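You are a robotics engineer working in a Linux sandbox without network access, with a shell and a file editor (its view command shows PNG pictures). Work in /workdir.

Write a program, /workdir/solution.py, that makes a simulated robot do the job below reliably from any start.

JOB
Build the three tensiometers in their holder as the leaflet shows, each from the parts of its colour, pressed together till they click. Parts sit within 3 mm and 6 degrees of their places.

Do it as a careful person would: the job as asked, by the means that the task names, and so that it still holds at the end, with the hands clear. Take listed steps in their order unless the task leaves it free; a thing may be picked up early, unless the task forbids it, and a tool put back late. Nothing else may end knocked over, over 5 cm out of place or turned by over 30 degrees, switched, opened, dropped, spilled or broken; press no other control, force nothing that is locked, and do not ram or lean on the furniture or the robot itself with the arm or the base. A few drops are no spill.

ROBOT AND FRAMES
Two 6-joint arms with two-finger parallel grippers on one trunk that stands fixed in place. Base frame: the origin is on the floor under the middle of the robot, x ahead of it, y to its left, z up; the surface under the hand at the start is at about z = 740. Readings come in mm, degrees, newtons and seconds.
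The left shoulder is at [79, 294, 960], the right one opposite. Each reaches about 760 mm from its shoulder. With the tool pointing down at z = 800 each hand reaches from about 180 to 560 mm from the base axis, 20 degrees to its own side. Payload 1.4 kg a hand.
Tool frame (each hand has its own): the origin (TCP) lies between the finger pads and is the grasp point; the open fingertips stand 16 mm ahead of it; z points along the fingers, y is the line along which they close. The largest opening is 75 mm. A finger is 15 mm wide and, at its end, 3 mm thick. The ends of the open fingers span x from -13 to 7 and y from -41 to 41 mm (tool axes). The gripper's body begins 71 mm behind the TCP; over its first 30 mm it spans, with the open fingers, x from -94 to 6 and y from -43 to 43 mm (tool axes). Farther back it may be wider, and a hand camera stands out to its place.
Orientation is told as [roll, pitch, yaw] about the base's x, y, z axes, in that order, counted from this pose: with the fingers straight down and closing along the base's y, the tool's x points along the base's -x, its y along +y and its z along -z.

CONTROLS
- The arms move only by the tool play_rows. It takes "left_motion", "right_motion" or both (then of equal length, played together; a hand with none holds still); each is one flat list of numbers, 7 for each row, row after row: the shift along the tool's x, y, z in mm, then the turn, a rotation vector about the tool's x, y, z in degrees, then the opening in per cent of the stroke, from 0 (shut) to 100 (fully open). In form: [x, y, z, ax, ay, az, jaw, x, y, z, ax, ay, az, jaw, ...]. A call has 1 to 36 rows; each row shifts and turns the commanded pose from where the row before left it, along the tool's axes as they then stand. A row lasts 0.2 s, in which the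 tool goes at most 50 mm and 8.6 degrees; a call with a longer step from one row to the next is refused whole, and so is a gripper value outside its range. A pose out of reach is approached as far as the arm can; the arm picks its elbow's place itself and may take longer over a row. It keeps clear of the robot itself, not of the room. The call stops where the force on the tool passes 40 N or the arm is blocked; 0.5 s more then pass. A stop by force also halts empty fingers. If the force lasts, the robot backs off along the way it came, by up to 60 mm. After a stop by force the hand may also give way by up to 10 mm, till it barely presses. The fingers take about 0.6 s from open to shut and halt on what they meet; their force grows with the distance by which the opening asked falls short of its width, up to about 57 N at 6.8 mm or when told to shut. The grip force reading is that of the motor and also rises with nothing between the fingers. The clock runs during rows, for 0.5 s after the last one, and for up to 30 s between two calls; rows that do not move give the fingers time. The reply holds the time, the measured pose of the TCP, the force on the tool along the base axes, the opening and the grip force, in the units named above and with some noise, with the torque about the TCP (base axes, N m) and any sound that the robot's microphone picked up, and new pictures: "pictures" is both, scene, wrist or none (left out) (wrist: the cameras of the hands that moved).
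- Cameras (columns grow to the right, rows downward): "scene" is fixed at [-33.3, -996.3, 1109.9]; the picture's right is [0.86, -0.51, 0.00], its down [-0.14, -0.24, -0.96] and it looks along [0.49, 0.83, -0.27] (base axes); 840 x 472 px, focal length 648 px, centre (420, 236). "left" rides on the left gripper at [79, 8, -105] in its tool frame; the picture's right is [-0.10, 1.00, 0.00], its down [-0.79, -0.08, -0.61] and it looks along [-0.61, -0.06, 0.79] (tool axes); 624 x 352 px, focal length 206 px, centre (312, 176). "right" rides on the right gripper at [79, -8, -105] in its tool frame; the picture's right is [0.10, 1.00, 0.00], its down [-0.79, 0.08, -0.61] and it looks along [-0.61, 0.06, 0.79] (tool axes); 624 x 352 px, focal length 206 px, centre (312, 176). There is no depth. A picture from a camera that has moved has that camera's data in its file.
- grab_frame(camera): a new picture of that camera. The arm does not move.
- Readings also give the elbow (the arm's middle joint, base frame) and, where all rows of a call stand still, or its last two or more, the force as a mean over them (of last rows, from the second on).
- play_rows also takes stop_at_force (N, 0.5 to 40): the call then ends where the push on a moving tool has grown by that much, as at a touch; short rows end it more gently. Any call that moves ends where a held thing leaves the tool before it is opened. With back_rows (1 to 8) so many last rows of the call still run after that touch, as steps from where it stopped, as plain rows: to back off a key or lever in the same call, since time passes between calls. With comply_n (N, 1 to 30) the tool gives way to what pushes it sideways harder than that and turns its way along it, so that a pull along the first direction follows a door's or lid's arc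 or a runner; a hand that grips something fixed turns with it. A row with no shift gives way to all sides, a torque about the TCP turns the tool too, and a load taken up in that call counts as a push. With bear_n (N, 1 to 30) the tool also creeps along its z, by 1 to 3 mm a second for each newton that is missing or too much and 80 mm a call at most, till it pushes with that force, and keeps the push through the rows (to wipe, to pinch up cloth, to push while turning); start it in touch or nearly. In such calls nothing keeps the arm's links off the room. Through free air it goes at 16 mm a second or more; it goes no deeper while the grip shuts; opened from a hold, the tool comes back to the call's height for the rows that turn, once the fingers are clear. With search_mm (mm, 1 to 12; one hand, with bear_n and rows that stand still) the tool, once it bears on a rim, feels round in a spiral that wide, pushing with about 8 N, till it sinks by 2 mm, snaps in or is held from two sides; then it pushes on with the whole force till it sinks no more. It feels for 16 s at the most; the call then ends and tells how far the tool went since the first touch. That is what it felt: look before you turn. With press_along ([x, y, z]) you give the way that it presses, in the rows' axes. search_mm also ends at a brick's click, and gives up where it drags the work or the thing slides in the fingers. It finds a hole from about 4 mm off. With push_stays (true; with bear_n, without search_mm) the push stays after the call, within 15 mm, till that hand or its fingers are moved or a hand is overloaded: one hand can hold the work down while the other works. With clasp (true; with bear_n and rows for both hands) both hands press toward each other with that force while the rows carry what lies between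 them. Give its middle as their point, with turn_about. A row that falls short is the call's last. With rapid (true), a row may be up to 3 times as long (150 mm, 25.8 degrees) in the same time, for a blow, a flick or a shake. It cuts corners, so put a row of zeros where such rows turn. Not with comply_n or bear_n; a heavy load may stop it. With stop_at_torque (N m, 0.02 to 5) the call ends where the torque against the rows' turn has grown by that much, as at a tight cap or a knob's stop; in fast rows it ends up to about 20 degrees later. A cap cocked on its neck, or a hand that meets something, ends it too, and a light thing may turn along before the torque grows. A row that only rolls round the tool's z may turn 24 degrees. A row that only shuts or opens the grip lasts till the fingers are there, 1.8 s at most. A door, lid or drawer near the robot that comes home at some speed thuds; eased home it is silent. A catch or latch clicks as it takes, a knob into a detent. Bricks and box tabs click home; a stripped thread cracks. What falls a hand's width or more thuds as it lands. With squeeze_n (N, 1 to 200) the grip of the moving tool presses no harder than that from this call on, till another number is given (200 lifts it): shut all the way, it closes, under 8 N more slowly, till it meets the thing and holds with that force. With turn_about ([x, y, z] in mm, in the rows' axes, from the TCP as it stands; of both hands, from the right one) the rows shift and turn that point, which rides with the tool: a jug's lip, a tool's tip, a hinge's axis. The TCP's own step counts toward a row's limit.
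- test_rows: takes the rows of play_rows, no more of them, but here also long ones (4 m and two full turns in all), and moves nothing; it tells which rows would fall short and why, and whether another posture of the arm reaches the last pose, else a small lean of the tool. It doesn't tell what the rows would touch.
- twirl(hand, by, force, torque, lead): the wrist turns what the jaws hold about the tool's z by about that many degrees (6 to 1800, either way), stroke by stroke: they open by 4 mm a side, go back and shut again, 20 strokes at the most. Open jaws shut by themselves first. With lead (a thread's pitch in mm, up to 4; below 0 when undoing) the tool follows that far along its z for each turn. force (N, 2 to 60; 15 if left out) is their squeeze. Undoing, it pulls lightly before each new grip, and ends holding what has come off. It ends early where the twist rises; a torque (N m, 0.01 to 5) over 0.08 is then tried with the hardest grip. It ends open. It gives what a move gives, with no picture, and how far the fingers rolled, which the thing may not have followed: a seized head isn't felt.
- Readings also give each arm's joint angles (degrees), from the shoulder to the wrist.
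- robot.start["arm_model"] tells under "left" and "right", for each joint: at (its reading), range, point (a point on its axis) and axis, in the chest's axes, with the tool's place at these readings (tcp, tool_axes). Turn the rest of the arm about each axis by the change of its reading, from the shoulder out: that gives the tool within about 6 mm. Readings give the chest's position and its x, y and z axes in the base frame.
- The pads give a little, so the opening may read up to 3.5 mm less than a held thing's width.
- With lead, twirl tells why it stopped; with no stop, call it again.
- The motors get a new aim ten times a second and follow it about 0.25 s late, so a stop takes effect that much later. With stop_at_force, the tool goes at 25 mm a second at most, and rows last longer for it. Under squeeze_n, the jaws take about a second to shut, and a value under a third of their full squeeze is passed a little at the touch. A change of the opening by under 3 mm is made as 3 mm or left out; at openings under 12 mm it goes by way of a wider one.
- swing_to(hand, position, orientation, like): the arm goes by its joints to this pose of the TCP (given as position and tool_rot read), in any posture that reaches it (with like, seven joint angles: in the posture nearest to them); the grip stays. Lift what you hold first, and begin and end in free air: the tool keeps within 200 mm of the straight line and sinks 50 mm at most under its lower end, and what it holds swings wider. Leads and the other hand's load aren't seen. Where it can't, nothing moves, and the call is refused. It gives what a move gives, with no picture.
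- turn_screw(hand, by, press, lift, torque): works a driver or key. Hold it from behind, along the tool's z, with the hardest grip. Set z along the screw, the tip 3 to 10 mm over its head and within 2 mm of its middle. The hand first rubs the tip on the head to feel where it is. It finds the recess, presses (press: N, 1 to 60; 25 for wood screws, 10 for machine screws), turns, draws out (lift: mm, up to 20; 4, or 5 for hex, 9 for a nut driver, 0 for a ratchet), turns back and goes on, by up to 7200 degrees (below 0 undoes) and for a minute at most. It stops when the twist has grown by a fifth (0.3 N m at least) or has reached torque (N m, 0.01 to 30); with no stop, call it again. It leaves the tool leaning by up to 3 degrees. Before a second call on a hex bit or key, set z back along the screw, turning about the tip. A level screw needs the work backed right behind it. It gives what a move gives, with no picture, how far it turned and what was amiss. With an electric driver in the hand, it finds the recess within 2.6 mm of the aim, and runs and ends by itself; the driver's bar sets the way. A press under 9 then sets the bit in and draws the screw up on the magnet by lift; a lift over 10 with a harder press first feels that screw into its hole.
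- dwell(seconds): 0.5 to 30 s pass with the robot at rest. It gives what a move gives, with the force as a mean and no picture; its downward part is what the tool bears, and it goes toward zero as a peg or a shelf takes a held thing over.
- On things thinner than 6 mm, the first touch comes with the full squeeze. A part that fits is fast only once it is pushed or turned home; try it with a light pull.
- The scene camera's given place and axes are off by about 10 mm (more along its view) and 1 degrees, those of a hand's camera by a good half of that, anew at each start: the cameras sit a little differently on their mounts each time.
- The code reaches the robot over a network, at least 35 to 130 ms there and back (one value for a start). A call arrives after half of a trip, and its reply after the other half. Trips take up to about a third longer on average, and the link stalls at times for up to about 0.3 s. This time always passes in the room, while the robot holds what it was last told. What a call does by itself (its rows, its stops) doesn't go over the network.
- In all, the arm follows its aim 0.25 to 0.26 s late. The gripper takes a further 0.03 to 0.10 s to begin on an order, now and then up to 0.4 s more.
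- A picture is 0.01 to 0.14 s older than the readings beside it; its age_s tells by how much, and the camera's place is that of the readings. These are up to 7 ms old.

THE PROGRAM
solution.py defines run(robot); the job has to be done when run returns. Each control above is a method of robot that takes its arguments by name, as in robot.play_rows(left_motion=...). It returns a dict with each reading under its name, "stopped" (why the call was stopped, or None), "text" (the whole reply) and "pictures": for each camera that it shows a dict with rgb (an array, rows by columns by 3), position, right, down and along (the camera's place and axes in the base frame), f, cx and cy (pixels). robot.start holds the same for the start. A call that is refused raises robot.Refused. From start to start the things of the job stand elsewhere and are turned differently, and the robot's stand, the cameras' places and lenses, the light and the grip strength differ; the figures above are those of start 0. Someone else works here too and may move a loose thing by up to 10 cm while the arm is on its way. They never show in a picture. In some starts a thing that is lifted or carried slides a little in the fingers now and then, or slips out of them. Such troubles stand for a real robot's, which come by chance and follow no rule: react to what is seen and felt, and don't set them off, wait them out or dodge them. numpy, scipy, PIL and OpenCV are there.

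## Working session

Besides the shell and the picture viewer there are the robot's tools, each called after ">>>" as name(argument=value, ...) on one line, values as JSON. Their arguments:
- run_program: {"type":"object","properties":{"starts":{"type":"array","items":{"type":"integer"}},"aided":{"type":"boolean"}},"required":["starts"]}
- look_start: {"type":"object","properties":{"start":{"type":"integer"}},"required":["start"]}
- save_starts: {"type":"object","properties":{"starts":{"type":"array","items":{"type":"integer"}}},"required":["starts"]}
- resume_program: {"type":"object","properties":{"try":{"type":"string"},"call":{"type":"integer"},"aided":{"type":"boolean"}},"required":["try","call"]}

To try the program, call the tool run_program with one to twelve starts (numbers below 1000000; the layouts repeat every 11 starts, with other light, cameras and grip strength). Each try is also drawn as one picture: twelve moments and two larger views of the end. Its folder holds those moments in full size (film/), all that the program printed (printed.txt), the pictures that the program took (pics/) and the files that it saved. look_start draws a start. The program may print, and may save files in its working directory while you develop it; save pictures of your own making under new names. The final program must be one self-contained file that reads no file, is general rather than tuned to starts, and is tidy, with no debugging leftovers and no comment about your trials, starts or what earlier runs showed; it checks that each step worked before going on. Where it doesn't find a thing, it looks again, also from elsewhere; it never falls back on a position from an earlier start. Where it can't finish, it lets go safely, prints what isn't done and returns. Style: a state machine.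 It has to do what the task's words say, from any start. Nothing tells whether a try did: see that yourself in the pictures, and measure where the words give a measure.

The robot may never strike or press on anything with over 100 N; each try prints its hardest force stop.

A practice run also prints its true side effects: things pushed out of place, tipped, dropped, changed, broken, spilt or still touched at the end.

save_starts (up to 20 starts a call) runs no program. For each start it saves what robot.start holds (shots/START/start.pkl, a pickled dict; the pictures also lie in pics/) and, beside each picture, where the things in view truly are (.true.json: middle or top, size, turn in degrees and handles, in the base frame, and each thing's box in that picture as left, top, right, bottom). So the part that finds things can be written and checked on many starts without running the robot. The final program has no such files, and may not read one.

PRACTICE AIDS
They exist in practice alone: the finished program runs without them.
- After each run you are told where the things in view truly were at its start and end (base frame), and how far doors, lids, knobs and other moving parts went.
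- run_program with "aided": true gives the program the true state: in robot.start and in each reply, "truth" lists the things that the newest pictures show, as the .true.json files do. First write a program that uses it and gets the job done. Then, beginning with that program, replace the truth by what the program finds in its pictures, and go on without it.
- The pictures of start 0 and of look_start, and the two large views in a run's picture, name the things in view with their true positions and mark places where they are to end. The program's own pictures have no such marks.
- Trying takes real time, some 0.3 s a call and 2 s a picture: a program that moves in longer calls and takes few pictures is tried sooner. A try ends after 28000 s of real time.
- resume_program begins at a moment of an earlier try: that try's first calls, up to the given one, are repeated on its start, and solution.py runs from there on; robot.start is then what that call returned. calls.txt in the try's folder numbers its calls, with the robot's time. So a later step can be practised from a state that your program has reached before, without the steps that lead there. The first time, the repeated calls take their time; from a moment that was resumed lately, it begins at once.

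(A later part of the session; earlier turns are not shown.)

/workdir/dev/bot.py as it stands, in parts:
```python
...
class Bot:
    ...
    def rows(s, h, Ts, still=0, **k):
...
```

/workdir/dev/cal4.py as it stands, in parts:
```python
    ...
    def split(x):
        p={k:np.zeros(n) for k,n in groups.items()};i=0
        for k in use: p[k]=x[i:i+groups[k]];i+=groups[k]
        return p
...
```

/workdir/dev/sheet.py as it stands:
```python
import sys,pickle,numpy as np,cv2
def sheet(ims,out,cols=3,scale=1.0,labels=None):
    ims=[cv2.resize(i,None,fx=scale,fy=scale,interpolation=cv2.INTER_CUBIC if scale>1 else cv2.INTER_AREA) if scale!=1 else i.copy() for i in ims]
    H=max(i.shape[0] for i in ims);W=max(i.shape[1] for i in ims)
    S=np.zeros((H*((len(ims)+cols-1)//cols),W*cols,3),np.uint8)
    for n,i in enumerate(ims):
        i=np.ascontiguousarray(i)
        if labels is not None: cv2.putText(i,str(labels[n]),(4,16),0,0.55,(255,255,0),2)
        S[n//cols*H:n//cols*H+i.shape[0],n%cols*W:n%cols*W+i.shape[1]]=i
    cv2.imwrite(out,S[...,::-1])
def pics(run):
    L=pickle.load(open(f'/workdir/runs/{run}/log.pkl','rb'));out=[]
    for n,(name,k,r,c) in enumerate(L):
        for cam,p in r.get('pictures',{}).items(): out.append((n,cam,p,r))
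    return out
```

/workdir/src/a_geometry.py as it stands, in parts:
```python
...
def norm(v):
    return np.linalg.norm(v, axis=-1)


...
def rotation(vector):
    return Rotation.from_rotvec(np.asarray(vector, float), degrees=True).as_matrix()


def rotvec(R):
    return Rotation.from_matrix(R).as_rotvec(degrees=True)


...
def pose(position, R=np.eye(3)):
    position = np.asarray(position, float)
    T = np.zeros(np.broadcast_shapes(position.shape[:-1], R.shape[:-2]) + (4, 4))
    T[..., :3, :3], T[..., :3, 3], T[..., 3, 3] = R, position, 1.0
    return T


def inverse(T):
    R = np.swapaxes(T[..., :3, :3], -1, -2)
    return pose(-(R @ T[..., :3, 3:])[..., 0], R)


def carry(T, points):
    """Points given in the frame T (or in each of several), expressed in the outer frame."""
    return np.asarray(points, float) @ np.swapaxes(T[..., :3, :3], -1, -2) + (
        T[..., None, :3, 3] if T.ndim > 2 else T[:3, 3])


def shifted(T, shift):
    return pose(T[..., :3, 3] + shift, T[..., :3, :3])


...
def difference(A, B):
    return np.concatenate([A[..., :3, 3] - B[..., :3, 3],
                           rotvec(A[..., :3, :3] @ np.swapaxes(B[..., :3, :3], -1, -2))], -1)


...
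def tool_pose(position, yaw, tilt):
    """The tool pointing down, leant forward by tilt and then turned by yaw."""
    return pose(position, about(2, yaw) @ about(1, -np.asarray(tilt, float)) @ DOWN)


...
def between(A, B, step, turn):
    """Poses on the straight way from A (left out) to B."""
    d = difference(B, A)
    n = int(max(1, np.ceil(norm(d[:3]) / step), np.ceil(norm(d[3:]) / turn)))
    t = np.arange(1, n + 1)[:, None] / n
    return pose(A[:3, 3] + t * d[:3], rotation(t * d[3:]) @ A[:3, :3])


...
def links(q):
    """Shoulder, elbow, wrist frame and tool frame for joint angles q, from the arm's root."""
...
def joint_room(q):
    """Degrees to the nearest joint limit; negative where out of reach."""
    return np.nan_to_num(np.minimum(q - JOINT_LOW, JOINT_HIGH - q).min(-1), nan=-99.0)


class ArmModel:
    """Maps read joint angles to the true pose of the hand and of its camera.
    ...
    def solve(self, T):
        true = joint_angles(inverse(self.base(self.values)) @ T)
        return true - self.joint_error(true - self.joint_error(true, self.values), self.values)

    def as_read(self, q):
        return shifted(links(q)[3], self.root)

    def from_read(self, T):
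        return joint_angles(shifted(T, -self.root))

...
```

```bash
cd /workdir; ls /tmp/*.pkl; cp /tmp/E1.pkl dev/E1.pkl; cat > dev/xb.py <<'E'
import sys,pickle,time,re; sys.path.insert(0,'/workdir/src'); sys.path.insert(0,'/workdir/dev')
from c_vision import *
np.set_printoptions(precision=1,suppress=True,linewidth=200)
CAL3={'left':[-.37,.57,.54,.07,1.64,-1.19,.07,.02,-.14,-.09,-.02,-.21,.57,.2,.58,-.05,3.56,-1.85,.85,-.06,-.74,-.02,-1.76,-3.97,-5.84,0,-.28,.12],
'right':[.3,.21,.48,-.74,-1.35,-2.9,.15,.27,.01,.25,-.05,-.17,-.21,.44,.74,-.3,.34,3.23,1.12,.15,-.42,.02,3.78,-1.76,-3.74,.16,.43,.24]}
class X:
    def __init__(s,robot):
        s.r=robot; s.last=robot.start; s.log=[('start',{},robot.start,None)]
        s.m={h:ArmModel(h) for h in SIDE}
        for h in SIDE: s.m[h].values=np.array(CAL3[h])
        s.jaw={h:75. if s.last[h+'_grasp_force']<3 else 0. for h in SIDE}
        for h in SIDE:
            if s.last[h+'_grasp_force']<3: s.jaw[h]=min(75,s.last[h+'_width'])
    def read(s,h): return pose(s.last[h+'_position'],Rotation.from_euler('xyz',s.last[h+'_tool_rot'],degrees=True).as_matrix()@DOWN)
    def q(s,h): return s.m[h].from_read(s.read(h))
    def tool(s,h): return s.m[h].tool(s.q(h))
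    def call(s,name,**k):
        r=getattr(s.r,name)(**k)
        if 'left_position' in r: s.last=r
        s.log.append((name,k,{**s.last,**r},None)); return r
    def save(s): pickle.dump(s.log,open('log.pkl','wb'))
    def play(s,h,Ts,still=0,**k):
        m=s.m[h]; C=s.read(h); rows=[]; j=s.jaw[h]/.75
        for T in Ts:
            q=m.solve(T); assert joint_room(q)>-2,(q,T[:3,3])
            R=m.as_read(q); D=inverse(C)@R; rows.append([*D[:3,3],*rotvec(D[:3,:3]),j]); C=R
        rows+=[[0]*6+[j]]*still
        for i in range(0,len(rows),36):
            kk=dict(k)
            if i+36<len(rows): kk.pop('pictures',None)
            r=s.call('play_rows',**{h+'_motion':[float(x) for x in np.ravel(rows[i:i+36])]},**kk)
            if r['stopped']: print('STOPPED',r['stopped']); break
        return r
    def line(s,h,T,step=35,turn=7,**k): return s.play(h,between(s.tool(h),T,step,turn),**k)
    def to(s,h,T,**k):
        s.line(h,T,still=1); return s.line(h,T,still=2,**k)
    def shift(s,h,d,**k): return s.line(h,shifted(s.tool(h),np.array(d,float)),**k)
    def grip(s,h,w,still=1,**k): s.jaw[h]=float(w); return s.play(h,[],still=still,**k)
    def show(s,h,tag=''):
        T=s.tool(h); L=s.last
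        extra=[l for l in L['text'].split('\n') if not re.match(r'(clock|left_|right_|chest|truth)',l)]
        print(len(s.log)-1,tag,'t%.1f'%L['clock'],T[:3,3],'z',np.round(T[:3,2]*57.3,1),'F',L[h+'_contact_force'],L.get(h+'_mean force'),'w',L[h+'_width'],'g',L[h+'_grasp_force'],' '.join(extra)[:260])
    def truth(s,name,near):
        c=[t for t in s.last.get('truth',[]) if name in t['name']]
        if not c: return None
        t=min(c,key=lambda t:norm(np.array(t['centre'])-near)); return t['centre'],t['tilt'],t['yaw']
E
cat > solution.py <<'E'
import sys; sys.path.insert(0,'/workdir/dev')
from xb import *
def run(robot):
    x=X(robot); h='left'
    try:
        G=tool_pose([345,353,740+55],10,30)
        x.jaw[h]=50
        x.to(h,shifted(G,[0,0,70]),pictures='wrist'); x.show(h,'above')
        x.to(h,G,pictures='wrist'); x.show(h,'at')
        x.grip(h,0); x.show(h,'shut')
        x.grip(h,0,still=3,pictures='wrist'); x.show(h,'shut2')
        x.shift(h,[0,0,130],still=2,pictures='both'); x.show(h,'lift'); print(x.truth('cup',x.tool(h)[:3,3]))
        x.line(h,tool_pose([400,100,930],-20,30))
        P=tool_pose([515.1,-14.85,784+55+6],-35,30)
        x.line(h,shifted(P,[0,0,60]))
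        x.to(h,P,pictures='both'); x.show(h,'over'); print(x.truth('cup',x.tool(h)[:3,3]))
        for i in range(7):
            x.line(h,shifted(P,[0,0,-6.*(i+1)]),step=3,still=3); x.show(h,'down%d'%i)
        x.grip(h,0,still=2,pictures='both'); print(x.truth('cup',x.tool(h)[:3,3]))
        x.grip(h,45,still=4,pictures='both'); x.show(h,'open'); print(x.truth('cup',x.tool(h)[:3,3]))
        x.shift(h,[-30,20,70],still=2,pictures='both'); x.show(h,'up'); print(x.truth('cup',x.tool(h)[:3,3]))
        print(x.last['text'][-900:])
    finally: x.save()
E
```

```text
/tmp/BA.pkl
/tmp/BA0.pkl
/tmp/E1.pkl
/tmp/F.pkl
/tmp/VT.pkl
```

>>> run_program(starts=[3], aided=true)

```text
start 3: the program ran to its end; ended at 32 s after 21 calls; force stops 0; side effects: none; picture: runs/008_start3/film.png
truly, at the start (base frame, mm): ceramic cup middle [345.0, 353.0, 778.0], turned 119.0 degrees; drip collar middle [324.0, 111.0, 746.0], turned -93.0 degrees; ceramic cup middle [484.0, 236.0, 790.0], turned 36.0 degrees; drip collar middle [364.0, -73.0, 746.0], turned -48.0 degrees; ceramic cup middle [473.0, -153.0, 790.0], turned -166.0 degrees; drip collar middle [410.0, -274.0, 746.0], turned 68.0 degrees; shaft middle [423.0, -23.0, 751.0], turned 155.0 degrees; sight tube middle [314.0, -366.0, 753.0], turned -142.0 degrees; vacuum gauge middle [352.0, -170.0, 757.0], turned 142.0 degrees; shaft middle [536.0, 251.0, 807.0], turned -87.0 degrees; sight tube middle [302.0, -442.0, 753.0], turned -150.0 degrees; vacuum gauge middle [572.0, -344.0, 757.0], turned -161.0 degrees; shaft middle [531.0, 333.0, 827.0], turned -87.0 degrees; sight tube middle [593.0, -193.0, 753.0], turned 101.0 degrees; vacuum gauge middle [437.0, -406.0, 769.0], turned 143.0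 degrees; cup rack middle [491.0, 249.0, 757.0], turned -87.0 degrees
truly, at the end (base frame, mm): ceramic cup middle [515.0, -14.0, 790.0], turned 74.0 degrees; drip collar middle [324.0, 111.0, 746.0], turned -93.0 degrees; ceramic cup middle [484.0, 236.0, 790.0], turned 36.0 degrees; drip collar middle [364.0, -73.0, 746.0], turned -48.0 degrees; ceramic cup middle [473.0, -153.0, 790.0], turned -166.0 degrees; drip collar middle [410.0, -274.0, 746.0], turned 68.0 degrees; shaft middle [423.0, -23.0, 751.0], turned 155.0 degrees; sight tube middle [314.0, -366.0, 753.0], turned -142.0 degrees; vacuum gauge middle [352.0, -170.0, 757.0], turned 142.0 degrees; shaft middle [536.0, 251.0, 807.0], turned -87.0 degrees; sight tube middle [302.0, -442.0, 753.0], turned -150.0 degrees; vacuum gauge middle [572.0, -344.0, 757.0], turned -161.0 degrees; shaft middle [531.0, 333.0, 827.0], turned -87.0 degrees; sight tube middle [593.0, -193.0, 753.0], turned 101.0 degrees; vacuum gauge middle [437.0, -406.0, 769.0], turned 143.0 degrees; cup rack middle [491.0, 249.0, 757.0], turned -87.0 degrees
0, 74.0)
12 down0 t17.1 [514.7 -14.5 839.6] z [ 23.5 -16.4 -49.6] F [-3.3, 2.7, -0.3] [-2.6, 1.41, -0.17] w 23.0 g 56.2 left joints allow a turn about the tool's z of: [120.0, -120.0]
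13 down1 t18.9 [515.4 -15.6 834.1] z [ 23.4 -16.4 -49.7] F [-0.5, 0.8, 0.4] [-0.08, 0.15, 0.42] w 23.0 g 55.6 left joints allow a turn about the tool's z of: [120.0, -120.0]
14 down2 t20.6 [515.9 -15.1 827.7] z [ 23.4 -16.6 -49.6] F [-0.1, -1.3, 0.9] [0.29, -0.25, 1.09] w 23.0 g 56.5 left joints allow a turn about the tool's z of: [120.0, -120.0]
15 down3 t22.4 [515.4 -15.3 820.1] z [ 23.7 -16.7 -49.4] F [2.4, -1.5, 0.5] [3.3, -2.22, 0.39] w 23.0 g 56.0 left joints allow a turn about the tool's z of: [120.0, -120.0]
16 down4 t23.9 [515.  -16.1 815.3] z [ 23.5 -16.5 -49.6] F [-3.6, 2.9, 0.0] [-3.81, 3.47, 0.27] w 23.0 g 56.3 left joints allow a turn about the tool's z of: [120.0, -120.0]
17 down5 t25.6 [515.2 -15.7 809.4] z [ 23.7 -16.5 -49.5] F [1.0, -1.5, 0.5] [2.23, -1.63, 0.74] w 23.0 g 55.8 left joints allow a turn about the tool's z of: [120.0, -120.0]
18 down6 t27.4 [515.6 -14.7 804.1] z [ 23.8 -16.6 -49.4] F [3.4, -2.7, 2.5] [3.4, -2.65, 2.66] w 23.0 g 55.9 left joints allow a turn about the tool's z of: [120.0, -120.0]
([515.0, -14.0, 790.0], 0, 74.0)
20 open t30.4 [515.4 -14.  803.5] z [ 23.7 -16.5 -49.5] F [2.2, -1.7, -0.3] [2.62, -1.83, -0.22] w 45.0 g 0.0 left joints allow a turn about the tool's z of: [120.0, -120.0]
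([515.0, -14.0, 790.0], 0, 74.0)
21 up t31.9 [485.1   6.6 870.5] z [ 23.3 -16.3 -49.8] F [2.0, -1.9, -0.4] [4.04, -2.47, -0.97] w 45.0 g 0.1 left joints allow a turn about the tool's z of: [120.0, -120.0]
([515.0, -14.0, 790.0], 0, 74.0)
clock: 31.9
left_position: [484.9, 5.3, 873.9]
left_tool_rot: [-1.4, -30.8, -35.7]
left_contact_force: [2.0, -1.9, -0.4]
left_mean force: [4.04, -2.47, -0.97]
left_ft_torque: [0.02, -0.03, -0.04]
left_width: 45.0
left_grasp_force: 0.1
left_joint angles: [34.2, 39.4, 0.0, 78.4, 31.5, 87.9, -1.3]
left_elbow: [215.0, 194.8, 1164.1]
right_position: [294.4, -404.8, 971.4]
right_tool_rot: [-0.4, 0.2, -0.1]
right_contact_force: [-0.2, -0.4, -0.2]
right_mean force: [-0.11, -0.11, 0.17]
right_ft_torque: [-0.07, -0.04, -0.03]
right_width: 75.0
right_grasp_force: 0.0
right_joint angles: [-20.4, 5.6, 0.0, 100.7, 73.8, 90.4, -20.3]
right_elbow: [102.9, -316.1, 1223.0]
left joints allow a turn about the tool's z of: [120.0, -120.0]
chest position: [-0.3, -0.2, 960.0]
chest axes: [[1.0, 0.0, 0.0], [0.0, 1.0, 0.0], [0.0, 0.0, 1.0]]
```

```bash
cd /workdir/dev; head -12 ../runs/008_start3/printed.txt | cut -c1-150; cat > sh1.py <<'E'
import sys
from sheet import *
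run=sys.argv[1]; sel=sys.argv[2].split(',') if len(sys.argv)>2 and sys.argv[2] else None
P=pics(run); print([(n,c[0]) for n,c,p,r in P])
ims=[];lab=[]
for n,c,p,r in P:
    if sel and f'{n}{c[0]}' not in sel: continue
    im=p['rgb']
    if c!='scene': im=im[::-1,::-1]
    else:
        if len(sys.argv)>3:
            x,y=map(int,sys.argv[3].split(',')); im=cv2.resize(im[y:y+176,x:x+312],(624,352),interpolation=cv2.INTER_CUBIC)
        else: im=cv2.resize(im,(624,352))
    ims.append(im); lab.append(f'{n}{c}')
sheet(ims,'../v/a.png',2,1,lab)
E
python sh1.py 008_start3 4l,6l,11l,19l,20l,21l
```

```text
2 above t3.1 [344.6 353.1 865.1] z [ 28.2   4.9 -49.7] F [-0.2, -0.7, 1.9] [-0.33, 0.12, 1.67] w 50.0 g 0.1 left joints allow a turn about the tool's 
4 at t5.6 [346.  353.2 794.5] z [ 28.3   5.1 -49.6] F [-0.1, -0.1, 1.0] [-1.09, -0.99, 0.45] w 50.0 g 0.0 left joints allow a turn about the tool's z 
5 shut t6.6 [346.1 352.9 794.5] z [ 28.3   5.2 -49.6] F [0.6, 0.0, 1.1] [0.4, 0.08, 0.05] w 23.0 g 56.0 left joints allow a turn about the tool's z of
6 shut2 t7.7 [346.1 352.9 794.5] z [ 28.3   5.2 -49.6] F [-0.9, -0.9, -0.2] [0.18, -0.06, 0.03] w 23.0 g 56.2 left joints allow a turn about the tool'
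7 lift t9.5 [345.  353.5 924.3] z [ 28.2   5.1 -49.6] F [1.3, -1.0, -1.2] [1.13, -0.28, -1.27] w 23.0 g 55.5 left joints allow a turn about the tool's
([343.0, 353.0, 908.0], 1, 119.0)
11 over t15.5 [515.1 -14.6 844.8] z [ 23.4 -16.4 -49.6] F [1.6, -1.3, 0.4] [2.52, -1.79, -0.06] w 23.0 g 55.9 left joints allow a turn about the tool'
([514.0, -14.0, 830.0], 0, 74.0)
12 down0 t17.1 [514.7 -14.5 839.6] z [ 23.5 -16.4 -49.6] F [-3.3, 2.7, -0.3] [-2.6, 1.41, -0.17] w 23.0 g 56.2 left joints allow a turn about the tool
13 down1 t18.9 [515.4 -15.6 834.1] z [ 23.4 -16.4 -49.7] F [-0.5, 0.8, 0.4] [-0.08, 0.15, 0.42] w 23.0 g 55.6 left joints allow a turn about the tool'
14 down2 t20.6 [515.9 -15.1 827.7] z [ 23.4 -16.6 -49.6] F [-0.1, -1.3, 0.9] [0.29, -0.25, 1.09] w 23.0 g 56.5 left joints allow a turn about the tool
15 down3 t22.4 [515.4 -15.3 820.1] z [ 23.7 -16.7 -49.4] F [2.4, -1.5, 0.5] [3.3, -2.22, 0.39] w 23.0 g 56.0 left joints allow a turn about the tool's
[(0, 's'), (0, 'r'), (0, 'l'), (2, 'l'), (4, 'l'), (6, 'l'), (7, 's'), (7, 'l'), (11, 's'), (11, 'l'), (19, 's'), (19, 'l'), (20, 's'), (20, 'l'), (21, 's'), (21, 'l')]
```

View /workdir/v/a.png

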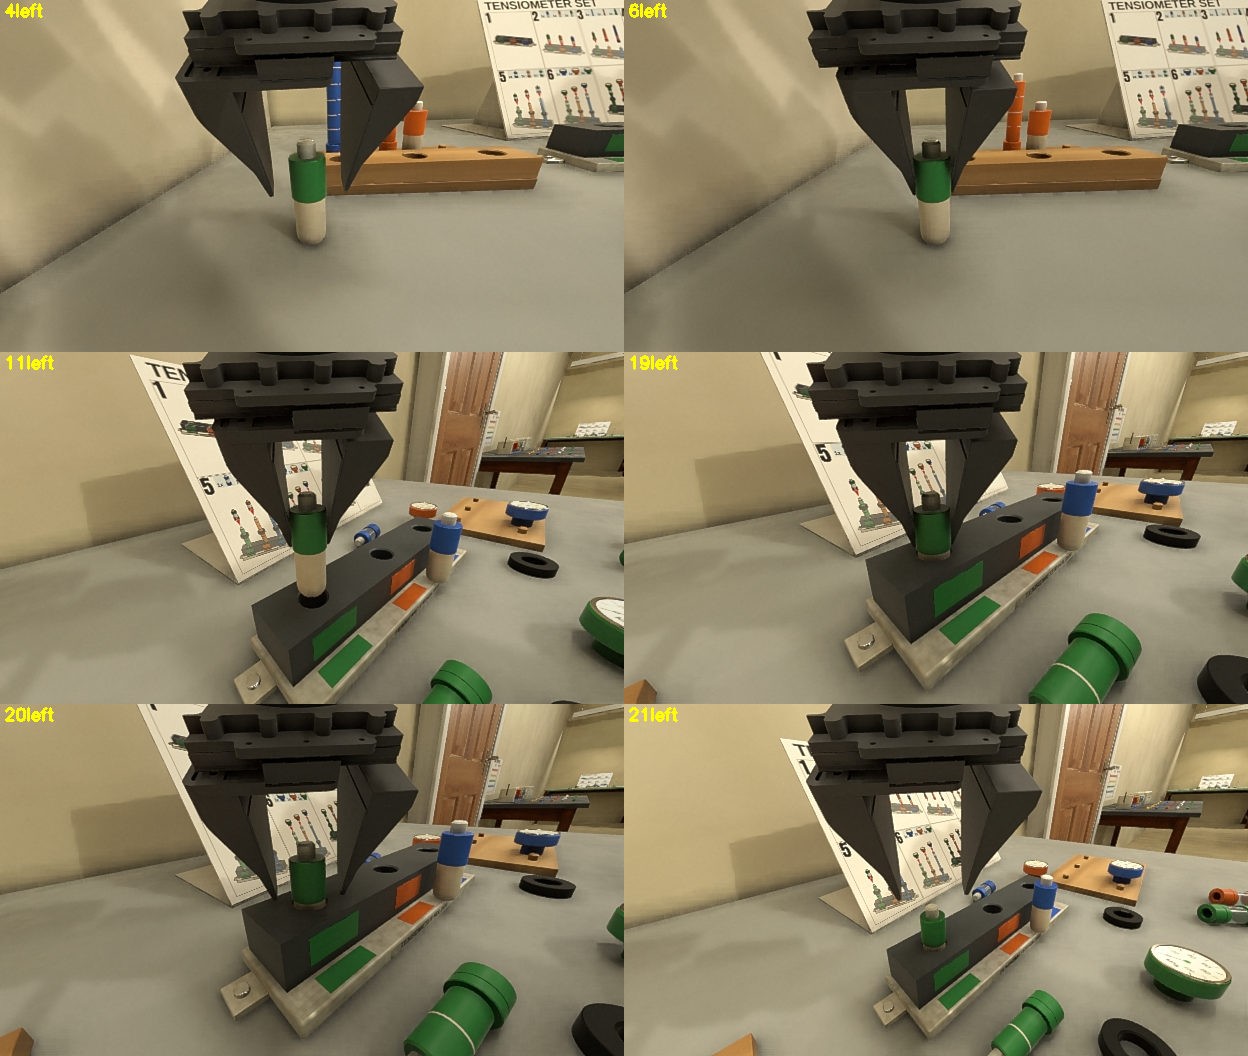

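```bash
cd /workdir; python - <<'E'
import re
s=open('dev/xb.py').read()
s=s.replace("(clock|left_|right_|chest|truth)","(clock|left|right|chest|truth)")
s=s.replace("""    def line(s,h,T""","""    def rel(s,h,d,n=1,still=0,**k):
        v=s.tool(h)[:3,:3].T@np.array(d,float)/n; j=s.jaw[h]/.75
        r=s.call('play_rows',**{h+'_motion':[float(a) for a in [*v,0,0,0,j]*n+[0,0,0,0,0,0,j]*still]},**k)
        if r['stopped']: print('STOPPED',r['stopped'])
        return r
    def line(s,h,T""")
open('dev/xb.py','w').write(s)
E
cat > solution.py <<'E'
import sys; sys.path.insert(0,'/workdir/dev')
from xb import *
def run(robot):
    x=X(robot); h='left'
    try:
        x.shift(h,[0,0,90])
        G=tool_pose([536,251,752+62],-10,45)
        x.jaw[h]=45
        x.line(h,shifted(G,[-30,0,150]))
        x.to(h,shifted(G,[-30,5,30]))
        x.to(h,G,pictures='wrist'); x.show(h,'at')
        x.grip(h,0); x.show(h,'shut')
        for i in range(3):
            x.rel(h,[0,0,5],2,still=3); x.show(h,'pull')
        x.shift(h,[0,0,130],still=2,pictures='both'); x.show(h,'lift'); print(x.truth('shaft',x.tool(h)[:3,3]))
        P=tool_pose([515.1,-14.5,828+62+6],-35,45)
        x.line(h,shifted(P,[0,0,60]))
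        x.to(h,P,pictures='both'); x.show(h,'over'); print(x.truth('shaft',x.tool(h)[:3,3]))
        for i in range(14):
            r=x.rel(h,[0,0,-3],2,still=3); x.show(h,'down%d'%i)
            if r['stopped'] or 'click' in r['text']: break
        x.grip(h,0,still=2,pictures='both'); print(x.truth('shaft',x.tool(h)[:3,3]))
        for i in range(3):
            r=x.rel(h,[0,0,5],2,still=3); x.show(h,'up%d'%i)
        x.grip(h,45,still=4,pictures='both'); x.show(h,'open'); print(x.truth('shaft',x.tool(h)[:3,3]))
        x.shift(h,[-30,20,40],still=2,pictures='both'); x.show(h,'up'); print(x.truth('shaft',x.tool(h)[:3,3]))
    finally: x.save()
E
```

```text
(no output)
```

>>> resume_program(try="008_start3", call=21, aided=true)

```text
start 3: the program ran to its end; ended at 84 s after 34 calls; force stops 0; side effects: none; picture: runs/009_start3/film.png
truly, at the start (base frame, mm): ceramic cup middle [345.0, 353.0, 778.0], turned 119.0 degrees; drip collar middle [324.0, 111.0, 746.0], turned -93.0 degrees; ceramic cup middle [484.0, 236.0, 790.0], turned 36.0 degrees; drip collar middle [364.0, -73.0, 746.0], turned -48.0 degrees; ceramic cup middle [473.0, -153.0, 790.0], turned -166.0 degrees; drip collar middle [410.0, -274.0, 746.0], turned 68.0 degrees; shaft middle [423.0, -23.0, 751.0], turned 155.0 degrees; sight tube middle [314.0, -366.0, 753.0], turned -142.0 degrees; vacuum gauge middle [352.0, -170.0, 757.0], turned 142.0 degrees; shaft middle [536.0, 251.0, 807.0], turned -87.0 degrees; sight tube middle [302.0, -442.0, 753.0], turned -150.0 degrees; vacuum gauge middle [572.0, -344.0, 757.0], turned -161.0 degrees; shaft middle [531.0, 333.0, 827.0], turned -87.0 degrees; sight tube middle [593.0, -193.0, 753.0], turned 101.0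 degrees; vacuum gauge middle [437.0, -406.0, 769.0], turned 143.0 degrees; cup rack middle [491.0, 249.0, 757.0], turned -87.0 degrees
truly, at the end (base frame, mm): ceramic cup middle [515.0, -15.0, 790.0], turned 72.0 degrees; drip collar middle [324.0, 111.0, 746.0], turned -93.0 degrees; ceramic cup middle [484.0, 236.0, 790.0], turned 36.0 degrees; drip collar middle [364.0, -73.0, 746.0], turned -48.0 degrees; ceramic cup middle [473.0, -153.0, 790.0], turned -166.0 degrees; drip collar middle [410.0, -274.0, 746.0], turned 68.0 degrees; shaft middle [423.0, -23.0, 751.0], turned 155.0 degrees; sight tube middle [314.0, -366.0, 753.0], turned -142.0 degrees; vacuum gauge middle [352.0, -170.0, 757.0], turned 142.0 degrees; shaft middle [518.0, -18.0, 873.0], turned -113.0 degrees; sight tube middle [302.0, -442.0, 753.0], turned -150.0 degrees; vacuum gauge middle [572.0, -344.0, 757.0], turned -161.0 degrees; shaft middle [531.0, 333.0, 827.0], turned -87.0 degrees; sight tube middle [593.0, -193.0, 753.0], turned 101.0 degrees; vacuum gauge middle [437.0, -406.0, 769.0], turned 143.0 degrees; cup rack middle [491.0, 249.0, 757.0], turned -87.0 degrees
.2 958.5] z [ 39.7  -7.  -40.7] F [0.0, 0.2, -1.2] [0.31, -0.08, -1.99] w 18.7 g 55.6 
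([535.0, 251.0, 952.0], 0, -87.0)
14 over t52.5 [515.  -14.  893.9] z [ 33.1 -23.1 -40.6] F [2.0, -1.7, 0.3] [2.83, -2.39, 0.57] w 18.7 g 56.0 
([513.0, -14.0, 887.0], 0, -112.0)
15 down0 t54.1 [515.3 -13.8 893. ] z [ 33.2 -23.2 -40.5] F [0.5, -1.0, 0.3] [1.4, -1.56, 0.71] w 18.7 g 56.6 
16 down1 t55.7 [515.5 -14.2 889.9] z [ 33.2 -23.2 -40.5] F [-1.1, -0.5, 1.0] [-0.44, -0.25, 1.57] w 18.7 g 55.8 
17 down2 t57.2 [515.  -15.  886.5] z [ 33.1 -23.3 -40.5] F [0.1, -0.4, 0.9] [-0.67, 0.2, 1.2] w 18.7 g 55.9 
18 down3 t58.8 [514.6 -14.5 883.3] z [ 33.2 -23.3 -40.5] F [-0.6, 0.7, 0.3] [0.4, -0.08, 1.1] w 18.7 g 56.3 
19 down4 t60.3 [515.1 -14.5 880.8] z [ 33.2 -23.3 -40.4] F [0.4, -0.4, 1.1] [0.57, -0.39, 1.22] w 18.7 g 55.9 
20 down5 t61.9 [516.7 -16.4 880.5] z [ 33.5 -23.6 -40.1] F [-1.0, 1.0, 3.6] [-1.33, 0.71, 3.19] w 18.7 g 56.6 
21 down6 t63.5 [516.6 -16.4 879.6] z [ 33.6 -23.6 -40. ] F [0.0, 0.7, 6.7] [-0.69, 0.44, 7.19] w 18.7 g 55.7 
22 down7 t65.0 [517.4 -15.7 878.7] z [ 33.6 -23.6 -39.9] F [-1.9, 1.1, 9.2] [-1.85, 1.13, 9.74] w 18.7 g 56.2 
23 down8 t66.5 [517.6 -16.6 878.3] z [ 33.9 -23.7 -39.7] F [-3.9, 2.3, 12.1] [-3.67, 2.63, 12.37] w 18.7 g 56.3 
24 down9 t68.1 [518.9 -17.7 877.2] z [ 34.2 -24.  -39.2] F [-6.9, 5.1, 13.3] [-6.06, 3.64, 14.26] w 18.7 g 56.0 
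25 down10 t69.6 [519.9 -18.8 876.2] z [ 34.4 -24.1 -39. ] F [-6.1, 3.2, 13.8] [-5.56, 3.78, 15.21] w 18.7 g 56.2 heard: snap
26 down11 t71.2 [520.2 -18.9 875.4] z [ 34.6 -24.1 -38.8] F [-7.5, 4.4, 18.3] [-8.02, 5.33, 18.68] w 18.7 g 55.6 
27 down12 t72.7 [520.4 -18.4 874.8] z [ 34.6 -24.2 -38.7] F [-9.5, 5.8, 21.5] [-9.51, 6.47, 21.9] w 18.7 g 55.9 
28 down13 t74.3 [520.5 -18.8 874.1] z [ 34.6 -24.2 -38.7] F [-11.9, 7.9, 25.1] [-12.14, 8.75, 25.23] w 18.7 g 56.1 
([520.0, -19.0, 873.0], 3, -113.0)
30 up0 t76.8 [520.4 -19.2 875.2] z [ 34.6 -24.2 -38.7] F [-10.4, 7.4, 18.8] [-11.06, 7.21, 17.98] w 18.6 g 55.5 
31 up1 t78.3 [520.3 -18.9 876.5] z [ 34.5 -24.2 -38.8] F [-8.1, 5.8, 11.7] [-7.39, 4.97, 11.32] w 18.6 g 55.9 
32 up2 t79.9 [520.4 -18.6 877.7] z [ 34.4 -24.2 -38.9] F [-7.7, 5.5, 5.3] [-7.52, 5.14, 4.68] w 18.6 g 56.0 
33 open t82.3 [520.8 -19.1 879.4] z [ 34.6 -24.2 -38.7] F [0.2, -1.0, 0.3] [0.43, 0.04, -0.06] w 44.5 g 0.0 
([518.0, -18.0, 873.0], 3, -113.0)
34 up t83.7 [487.9   2.9 908.7] z [ 33.3 -23.4 -40.3] F [3.4, -1.9, -0.6] [3.93, -2.55, -0.59] w 44.5 g 0.0 
([518.0, -18.0, 873.0], 3, -113.0)
```

```bash
cd /workdir/dev; head -8 ../runs/009_start3/printed.txt | cut -c1-150; python - <<'E'
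import pickle
L=pickle.load(open('../runs/009_start3/log.pkl','rb'))
for n,(a,k,r,c) in enumerate(L):
    if r.get('pictures'):
        print(n,[(t['name'][:7],t['centre'],t['tilt'],t['foot_top_z']) for t in r['truth'] if abs(t['centre'][0]-515)<12 and abs(t['centre'][1]+15)<12])
print([k for k in L[25][2] if not k.startswith(('left','right'))], L[25][2].get('heard'))
E
python sh1.py 009_start3 5l,14l,29l,34l,29s,34s 250,60
```

```text
6 at t40.5 [536.8 251.1 814. ] z [ 39.9  -6.8 -40.5] F [-0.4, -0.7, -1.1] [-0.66, 0.03, -1.75] w 45.0 g 0.1 
7 shut t41.6 [536.8 251.6 814. ] z [ 39.9  -7.1 -40.5] F [-0.3, -0.3, 0.5] [0.43, -0.59, -0.28] w 18.7 g 55.4 
8 pull t43.2 [536.8 251.3 818.5] z [ 39.8  -7.1 -40.6] F [-0.7, 0.2, -2.8] [0.46, -0.42, -2.85] w 18.7 g 55.7 
9 pull t44.7 [536.6 251.5 823.3] z [ 39.8  -7.1 -40.6] F [0.8, -0.7, -1.9] [0.8, -0.28, -2.61] w 18.7 g 56.2 
10 pull t46.3 [536.4 251.1 828.1] z [ 39.8  -7.1 -40.6] F [1.2, 0.0, -1.7] [2.11, -0.04, -1.95] w 18.7 g 56.0 
11 lift t48.0 [537.2 251.2 958.5] z [ 39.7  -7.  -40.7] F [0.0, 0.2, -1.2] [0.31, -0.08, -1.99] w 18.7 g 55.6 
([535.0, 251.0, 952.0], 0, -87.0)
14 over t52.5 [515.  -14.  893.9] z [ 33.1 -23.1 -40.6] F [2.0, -1.7, 0.3] [2.83, -2.39, 0.57] w 18.7 g 56.0 
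0 [('ceramic', [515.0, -14.0, 790.0], 0, [752.0, 828.0])]
6 [('ceramic', [515.0, -14.0, 790.0], 0, [752.0, 828.0])]
11 [('ceramic', [515.0, -14.0, 790.0], 0, [752.0, 828.0])]
14 [('ceramic', [515.0, -14.0, 790.0], 0, [752.0, 828.0]), ('shaft', [513.0, -14.0, 887.0], 0, [832.0, 943.0])]
29 [('ceramic', [516.0, -15.0, 790.0], 3, [751.0, 829.0]), ('shaft', [520.0, -19.0, 873.0], 3, [817.0, 929.0])]
33 [('ceramic', [515.0, -15.0, 790.0], 3, [752.0, 829.0]), ('shaft', [518.0, -18.0, 873.0], 3, [818.0, 929.0])]
34 [('ceramic', [515.0, -15.0, 790.0], 3, [752.0, 829.0]), ('shaft', [518.0, -18.0, 873.0], 3, [818.0, 929.0])]
['stopped', 'text', 'clock', 'chest position', 'chest axes', 'heard', 'truth', 'pictures'] snap
[(0, 's'), (0, 'l'), (6, 'l'), (11, 's'), (11, 'l'), (14, 's'), (14, 'l'), (29, 's'), (29, 'l'), (33, 's'), (33, 'l'), (34, 's'), (34, 'l')]
```

View /workdir/v/a.png

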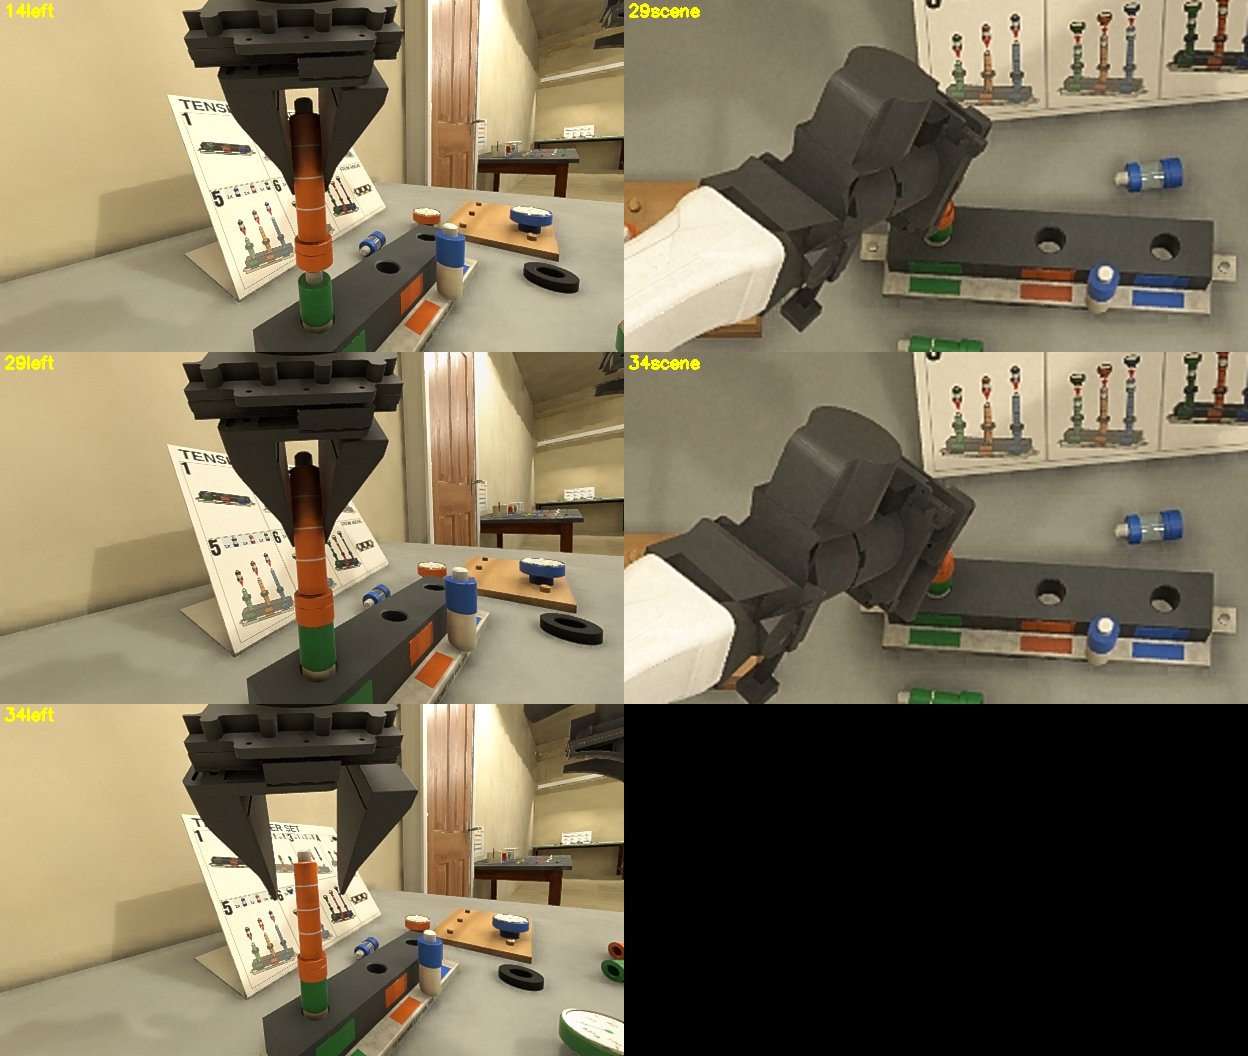

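```bash
cd /workdir/dev; cat > k1.py <<'E'
from xb import *
np.set_printoptions(precision=2)
L=pickle.load(open('../runs/009_start3/log.pkl','rb'));h='left';m=ArmModel(h)
def read(r): return pose(r[h+'_position'],Rotation.from_euler('xyz',r[h+'_tool_rot'],degrees=True).as_matrix()@DOWN)
C=read(L[14][2])
for n in range(15,34):
    a,k,r,_=L[n]
    for row in np.reshape(k[h+'_motion'],(-1,7)): C=C@pose(row[:3],rotation(row[3:6]))
    q=m.from_read(read(r));qc=m.from_read(C)
    J=difference(links(q+np.eye(6)*1e-3)[3],links(q)[3])/1e-3
    J[:,:3]*=57.3e-3
    W=np.r_[r.get(h+'_mean force',r[h+'_contact_force']),r[h+'_ft_torque']]
    tau=J@W
    print(n,q-qc,tau,W[3:])
print(q)
E
python k1.py
```

```text
15 [ 0.05 -0.25  0.02  0.03 -0.04  0.03] [-0.26 -0.49 -0.83 -0.49 -0.06 -0.01] [0.02 0.   0.01]
16 [ 0.02 -0.17 -0.08  0.05 -0.02  0.01] [-0.19 -0.81 -0.52 -0.16 -0.05 -0.07] [0.   0.02 0.06]
17 [-0.03 -0.12 -0.06 -0.01 -0.16  0.05] [-0.12 -0.53 -0.2   0.02 -0.04 -0.01] [0.04 0.05 0.  ]
18 [-0.03 -0.24  0.18 -0.14 -0.08 -0.02] [ 0.07 -0.58 -0.49 -0.2   0.03  0.04] [ 0.04  0.01 -0.02]
19 [ 0.01 -0.26  0.15 -0.19 -0.11  0.  ] [-0.01 -0.66 -0.61 -0.26  0.    0.02] [ 0.04  0.03 -0.01]
20 [-0.04 -0.24 -0.23 -0.33 -0.15  0.02] [-0.11 -1.42 -0.6   0.02 -0.04  0.  ] [ 0.12  0.14 -0.01]
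21 [-0.07 -0.5  -0.26 -0.15 -0.07 -0.06] [ 0.02 -3.46 -2.16 -0.55  0.05  0.02] [0.26 0.23 0.04]
22 [ 0.07 -0.68 -0.41  0.09 -0.17  0.03] [-0.04 -4.61 -2.63 -0.54 -0.   -0.01] [0.3  0.34 0.03]
23 [-0.02 -0.98 -0.32 -0.1  -0.08  0.03] [ 0.08 -5.81 -2.91 -0.45  0.03 -0.01] [0.33 0.37 0.04]
24 [-0.03 -1.09 -0.22 -0.69 -0.08  0.01] [-0.23 -6.57 -2.83 -0.19 -0.07 -0.02] [0.39 0.42 0.03]
25 [-0.07 -1.11 -0.49 -0.71 -0.06 -0.02] [-0.04 -7.2  -3.38 -0.5  -0.02  0.03] [0.35 0.35 0.  ]
26 [-0.09 -1.39 -0.37 -0.85  0.05 -0.04] [-0.09 -8.92 -3.93 -0.56 -0.01  0.05] [0.35 0.26 0.02]
27 [-0.02 -1.67 -0.42 -0.61 -0.    0.  ] [ -0.03 -10.5   -4.61  -0.7   -0.04   0.  ] [0.31 0.29 0.03]
28 [-0.03 -1.82 -0.75 -0.13 -0.07  0.06] [  0.17 -11.96  -4.81  -0.48  -0.03  -0.  ] [0.32 0.35 0.02]
29 [-0.03 -1.86 -0.6  -0.33 -0.08  0.06] [  0.09 -12.04  -5.06  -0.7   -0.06   0.02] [ 0.27  0.28 -0.01]
30 [-0.08 -1.44 -0.43 -0.82 -0.03  0.03] [-0.21 -8.81 -3.17 -0.33 -0.14 -0.02] [-0.05 -0.13  0.01]
31 [-0.07 -1.12 -0.11 -1.38 -0.04  0.04] [-0.09 -5.63 -1.96 -0.21 -0.07  0.02] [-0.09 -0.19 -0.01]
32 [-0.02 -0.77  0.16 -1.89 -0.15  0.14] [-0.02 -2.09  0.58  0.79 -0.01  0.01] [-0.11 -0.24  0.02]
33 [-0.07 -0.89  0.07 -1.88 -0.02  0.1 ] [ 0.14  0.   -0.08 -0.06  0.04  0.04] [ 0.01 -0.01 -0.02]
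[-34.24  36.47  89.77   5.09  -2.15   1.1 ]
```

```bash
cd /workdir; cat > solution.py <<'E'
import sys; sys.path.insert(0,'/workdir/dev')
from xb import *
def run(robot):
    x=X(robot); h='left'; m=x.m[h]
    np.set_printoptions(precision=2)
    try:
        x.jaw[h]=0
        x.shift(h,[-60,30,60])
        for p,yaw,tilt in (([420,75,800],-30,30),([560,60,800],-5,65)):
            x.line(h,tool_pose(np.array(p)+[0,0,80],yaw,tilt))
            P=tool_pose(p,yaw,tilt); low=carry(P,np.array(FINGER_TIP))[:,2].min()
            if tilt>60: P=tool_pose([515,-60,800],-20,tilt); low=carry(P,np.array(FINGER_TIP))[:,2].min()-44; x.line(h,shifted(P,[0,0,80]))
            P=shifted(P,[0,0,740-low+1])
            x.to(h,P); C=x.read(h); q0=x.q(h)
            J=difference(links(q0+np.eye(6)*1e-3)[3],links(q0)[3])/1e-3; J[:,:3]*=57.3e-3
            K=np.array([400,400,400,60,60,60.])/57.3
            for F in (0,5,10,15,20,15,10,5,0,-3,20,-3):
                qc=q0-(J[:,2]*F)/K
                N=m.as_read(qc); n=3; D=inverse(C)@N; rows=[]
                for T in between(C,N,4,1): D=inverse(C)@T; rows+=[*D[:3,3],*rotvec(D[:3,:3]),0]; C=T
                r=x.call('play_rows',**{h+'_motion':[float(a) for a in rows+[0]*21]})
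                W=np.r_[r[h+'_mean force'],r[h+'_ft_torque']]
                print(F,'dq',(x.q(h)-qc)[:5],'tau',(J@W)[:5],'dx',difference(x.read(h),m.as_read(q0)).round(1),W[:3].round(),r['stopped'] or '')
            x.shift(h,[0,0,90])
    finally: x.save()
E
```

```text
(no output)
```

>>> resume_program(try="008_start3", call=21)

```text
start 3: the program ran to its end; ended at 89 s after 34 calls; force stops 0; side effects: none; picture: runs/010_start3/film.png
truly, at the start (base frame, mm): ceramic cup middle [345.0, 353.0, 778.0], turned 119.0 degrees; drip collar middle [324.0, 111.0, 746.0], turned -93.0 degrees; ceramic cup middle [484.0, 236.0, 790.0], turned 36.0 degrees; drip collar middle [364.0, -73.0, 746.0], turned -48.0 degrees; ceramic cup middle [473.0, -153.0, 790.0], turned -166.0 degrees; drip collar middle [410.0, -274.0, 746.0], turned 68.0 degrees; shaft middle [423.0, -23.0, 751.0], turned 155.0 degrees; sight tube middle [314.0, -366.0, 753.0], turned -142.0 degrees; vacuum gauge middle [352.0, -170.0, 757.0], turned 142.0 degrees; shaft middle [536.0, 251.0, 807.0], turned -87.0 degrees; sight tube middle [302.0, -442.0, 753.0], turned -150.0 degrees; vacuum gauge middle [572.0, -344.0, 757.0], turned -161.0 degrees; shaft middle [531.0, 333.0, 827.0], turned -87.0 degrees; sight tube middle [593.0, -193.0, 753.0], turned 101.0 degrees; vacuum gauge middle [437.0, -406.0, 769.0], turned 143.0 degrees; cup rack middle [491.0, 249.0, 757.0], turned -87.0 degrees
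truly, at the end (base frame, mm): ceramic cup middle [515.0, -14.0, 790.0], turned 74.0 degrees; drip collar middle [324.0, 111.0, 746.0], turned -93.0 degrees; ceramic cup middle [484.0, 236.0, 790.0], turned 36.0 degrees; drip collar middle [364.0, -73.0, 746.0], turned -48.0 degrees; ceramic cup middle [473.0, -153.0, 790.0], turned -166.0 degrees; drip collar middle [410.0, -274.0, 746.0], turned 68.0 degrees; shaft middle [423.0, -23.0, 751.0], turned 155.0 degrees; sight tube middle [314.0, -366.0, 753.0], turned -142.0 degrees; vacuum gauge middle [352.0, -170.0, 757.0], turned 142.0 degrees; shaft middle [536.0, 251.0, 807.0], turned -87.0 degrees; sight tube middle [302.0, -442.0, 753.0], turned -150.0 degrees; vacuum gauge middle [572.0, -344.0, 757.0], turned -161.0 degrees; shaft middle [531.0, 333.0, 827.0], turned -87.0 degrees; sight tube middle [593.0, -193.0, 753.0], turned 101.0 degrees; vacuum gauge middle [437.0, -406.0, 769.0], turned 143.0 degrees; leaflet middle [761.0, -187.0, 873.0], turned -81.0 degrees
5 -0.1] [-5.  3. 19.] 
20 dq [-0.03 -0.79 -0.82 -1.4   0.  ] tau [-0.09 -8.18 -3.66 -0.76 -0.03] dx [-1.3  0.8 -2.5  0.3  0.4 -0. ] [-4.  2. 23.] 
15 dq [-0.13 -0.55 -0.75 -0.83  0.02] tau [ 0.06 -6.49 -1.96 -0.02 -0.03] dx [-1.4  0.  -1.9  0.3  0.4 -0.1] [-6.  4. 20.] 
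10 dq [-0.19 -0.35 -0.59 -0.41  0.16] tau [ 0.18 -5.4  -2.29 -0.44 -0.01] dx [-1.1 -0.3 -1.2  0.4  0.3 -0.1] [-3.  2. 15.] 
5 dq [-0.1  -0.12 -0.54  0.18  0.03] tau [-0.   -2.69 -0.24  0.34 -0.03] dx [-0.6 -0.3 -0.5  0.3  0.3 -0.1] [-4.  3.  9.] 
0 dq [-0.08  0.14 -0.48  0.65  0.08] tau [ 0.16 -1.04  0.24  0.34  0.07] dx [ 0.2 -0.5  0.2  0.2  0.2 -0. ] [-2.  2.  4.] 
-3 dq [-0.01  0.31 -0.46  0.68  0.06] tau [ 0.02 -0.22  0.71  0.55  0.  ] dx [ 1.7 -0.9  0.9  0.1 -0.  -0. ] [-2.  2.  2.] 
20 dq [-0.2  -0.71 -0.92 -1.78  0.15] tau [ 0.33 -7.3  -3.32 -0.71  0.07] dx [-0.1 -1.  -2.1  0.2 -0.  -0.1] [-3.  3. 20.] 
-3 dq [-0.11  0.57 -0.95  0.71  0.12] tau [-0.   -0.19  0.06  0.07 -0.02] dx [ 3.5 -2.8  1.2 -0.  -0.2 -0. ] [-1.  0.  1.] 
0 dq [ 0.    0.02 -0.   -0.01  0.  ] tau [-0.22 -0.59  0.13  0.03  0.04] dx [ 0.  -0.  -0.1 -0.  -0.  -0. ] [-2.  1.  2.] 
5 dq [-0.02 -0.16  0.26 -2.19  0.16] tau [ 0.09 -2.62 -0.06 -0.28  0.32] dx [-0.3  0.6 -1.3  0.  -0.5 -0.1] [-5.  5.  7.] 
10 dq [-0.02 -0.39  0.34 -4.02  0.36] tau [-0.08 -3.54 -0.88 -0.72  0.31] dx [-0.2  1.2 -2.   0.  -1.  -0.2] [-5.  4.  8.] 
15 dq [-0.02 -0.58  0.23 -5.37  0.57] tau [-1.13 -5.9  -2.07 -1.33  0.16] dx [-0.3  1.7 -3.4 -0.  -1.1 -0.1] [-7.  3. 13.] 
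20 dq [-0.09 -0.78  0.28 -7.19  0.88] tau [-1.08 -6.5  -2.21 -1.44  0.29] dx [-0.6  1.8 -4.2 -0.2 -1.4  0. ] [-8.  4. 14.] 
15 dq [-0.12 -0.55  0.22 -5.55  0.89] tau [-1.15 -4.13 -1.04 -0.81  0.19] dx [-0.2  1.5 -2.9 -0.  -1.3  0.1] [-7.  3.  9.] 
10 dq [-0.15 -0.3   0.18 -3.85  0.88] tau [-0.99 -3.78 -1.22 -0.79  0.11] dx [-0.1  1.3 -2.2  0.2 -1.   0.2] [-5.  2.  8.] 
5 dq [-0.05 -0.06  0.4  -2.79  0.57] tau [-0.93 -1.58 -0.74 -0.42 -0.06] dx [ 0.4  1.3 -1.   0.1 -1.   0.1] [-2. -1.  3.] 
0 dq [-0.07  0.16  0.81 -1.97  0.4 ] tau [-0.19 -0.01 -0.7  -0.26 -0.09] dx [ 0.1  1.1  0.1 -0.  -1.1  0. ] [ 2. -2. -1.] 
-3 dq [-0.01  0.25  0.53 -0.89  0.05] tau [-0.07  0.11 -0.15 -0.04 -0.01] dx [ 1.2 -0.4  2.4 -0.3 -1.  -0.1] [ 1. -1. -0.] 
20 dq [-0.23 -0.81  0.4  -7.16  0.9 ] tau [-1.96 -8.16 -2.29 -1.59  0.24] dx [-1.9  1.2 -4.7 -0.2 -1.3 -0.1] [-12.   6.  18.] 
-3 dq [-0.06  0.27  0.6  -1.   -0.02] tau [-0.1   0.79  0.59  0.27 -0.04] dx [ 0.6 -0.9  2.1 -0.4 -0.9 -0.2] [-1.  0. -1.]
```

```bash
cd /workdir; cat $(ls -d runs/* | tail -1)/printed.txt | head -9
```

```text
0 dq [0. 0. 0. 0. 0.] tau [ 0.03 -1.17 -0.28  0.04  0.02] dx [-0.  0. -0.  0.  0.  0.] [-1.  1.  4.] 
5 dq [-0.14 -0.2  -0.39  0.02  0.1 ] tau [-0.   -2.76 -0.99 -0.12 -0.05] dx [-0.8 -0.4 -0.3  0.2  0.2 -0. ] [-2.  1.  8.] 
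10 dq [-0.03 -0.27 -0.85 -0.04 -0.07] tau [-0.07 -4.93 -2.17 -0.41 -0.04] dx [-0.7  0.1 -1.2  0.3  0.5 -0.1] [-3.  1. 14.] 
15 dq [-0.13 -0.57 -0.87 -0.59  0.01] tau [ 0.04 -6.39 -2.37 -0.28 -0.03] dx [-1.4  0.  -1.6  0.4  0.5 -0.1] [-5.  3. 19.] 
20 dq [-0.03 -0.79 -0.82 -1.4   0.  ] tau [-0.09 -8.18 -3.66 -0.76 -0.03] dx [-1.3  0.8 -2.5  0.3  0.4 -0. ] [-4.  2. 23.] 
15 dq [-0.13 -0.55 -0.75 -0.83  0.02] tau [ 0.06 -6.49 -1.96 -0.02 -0.03] dx [-1.4  0.  -1.9  0.3  0.4 -0.1] [-6.  4. 20.] 
10 dq [-0.19 -0.35 -0.59 -0.41  0.16] tau [ 0.18 -5.4  -2.29 -0.44 -0.01] dx [-1.1 -0.3 -1.2  0.4  0.3 -0.1] [-3.  2. 15.] 
5 dq [-0.1  -0.12 -0.54  0.18  0.03] tau [-0.   -2.69 -0.24  0.34 -0.03] dx [-0.6 -0.3 -0.5  0.3  0.3 -0.1] [-4.  3.  9.] 
0 dq [-0.08  0.14 -0.48  0.65  0.08] tau [ 0.16 -1.04  0.24  0.34  0.07] dx [ 0.2 -0.5  0.2  0.2  0.2 -0. ] [-2.  2.  4.] 
```

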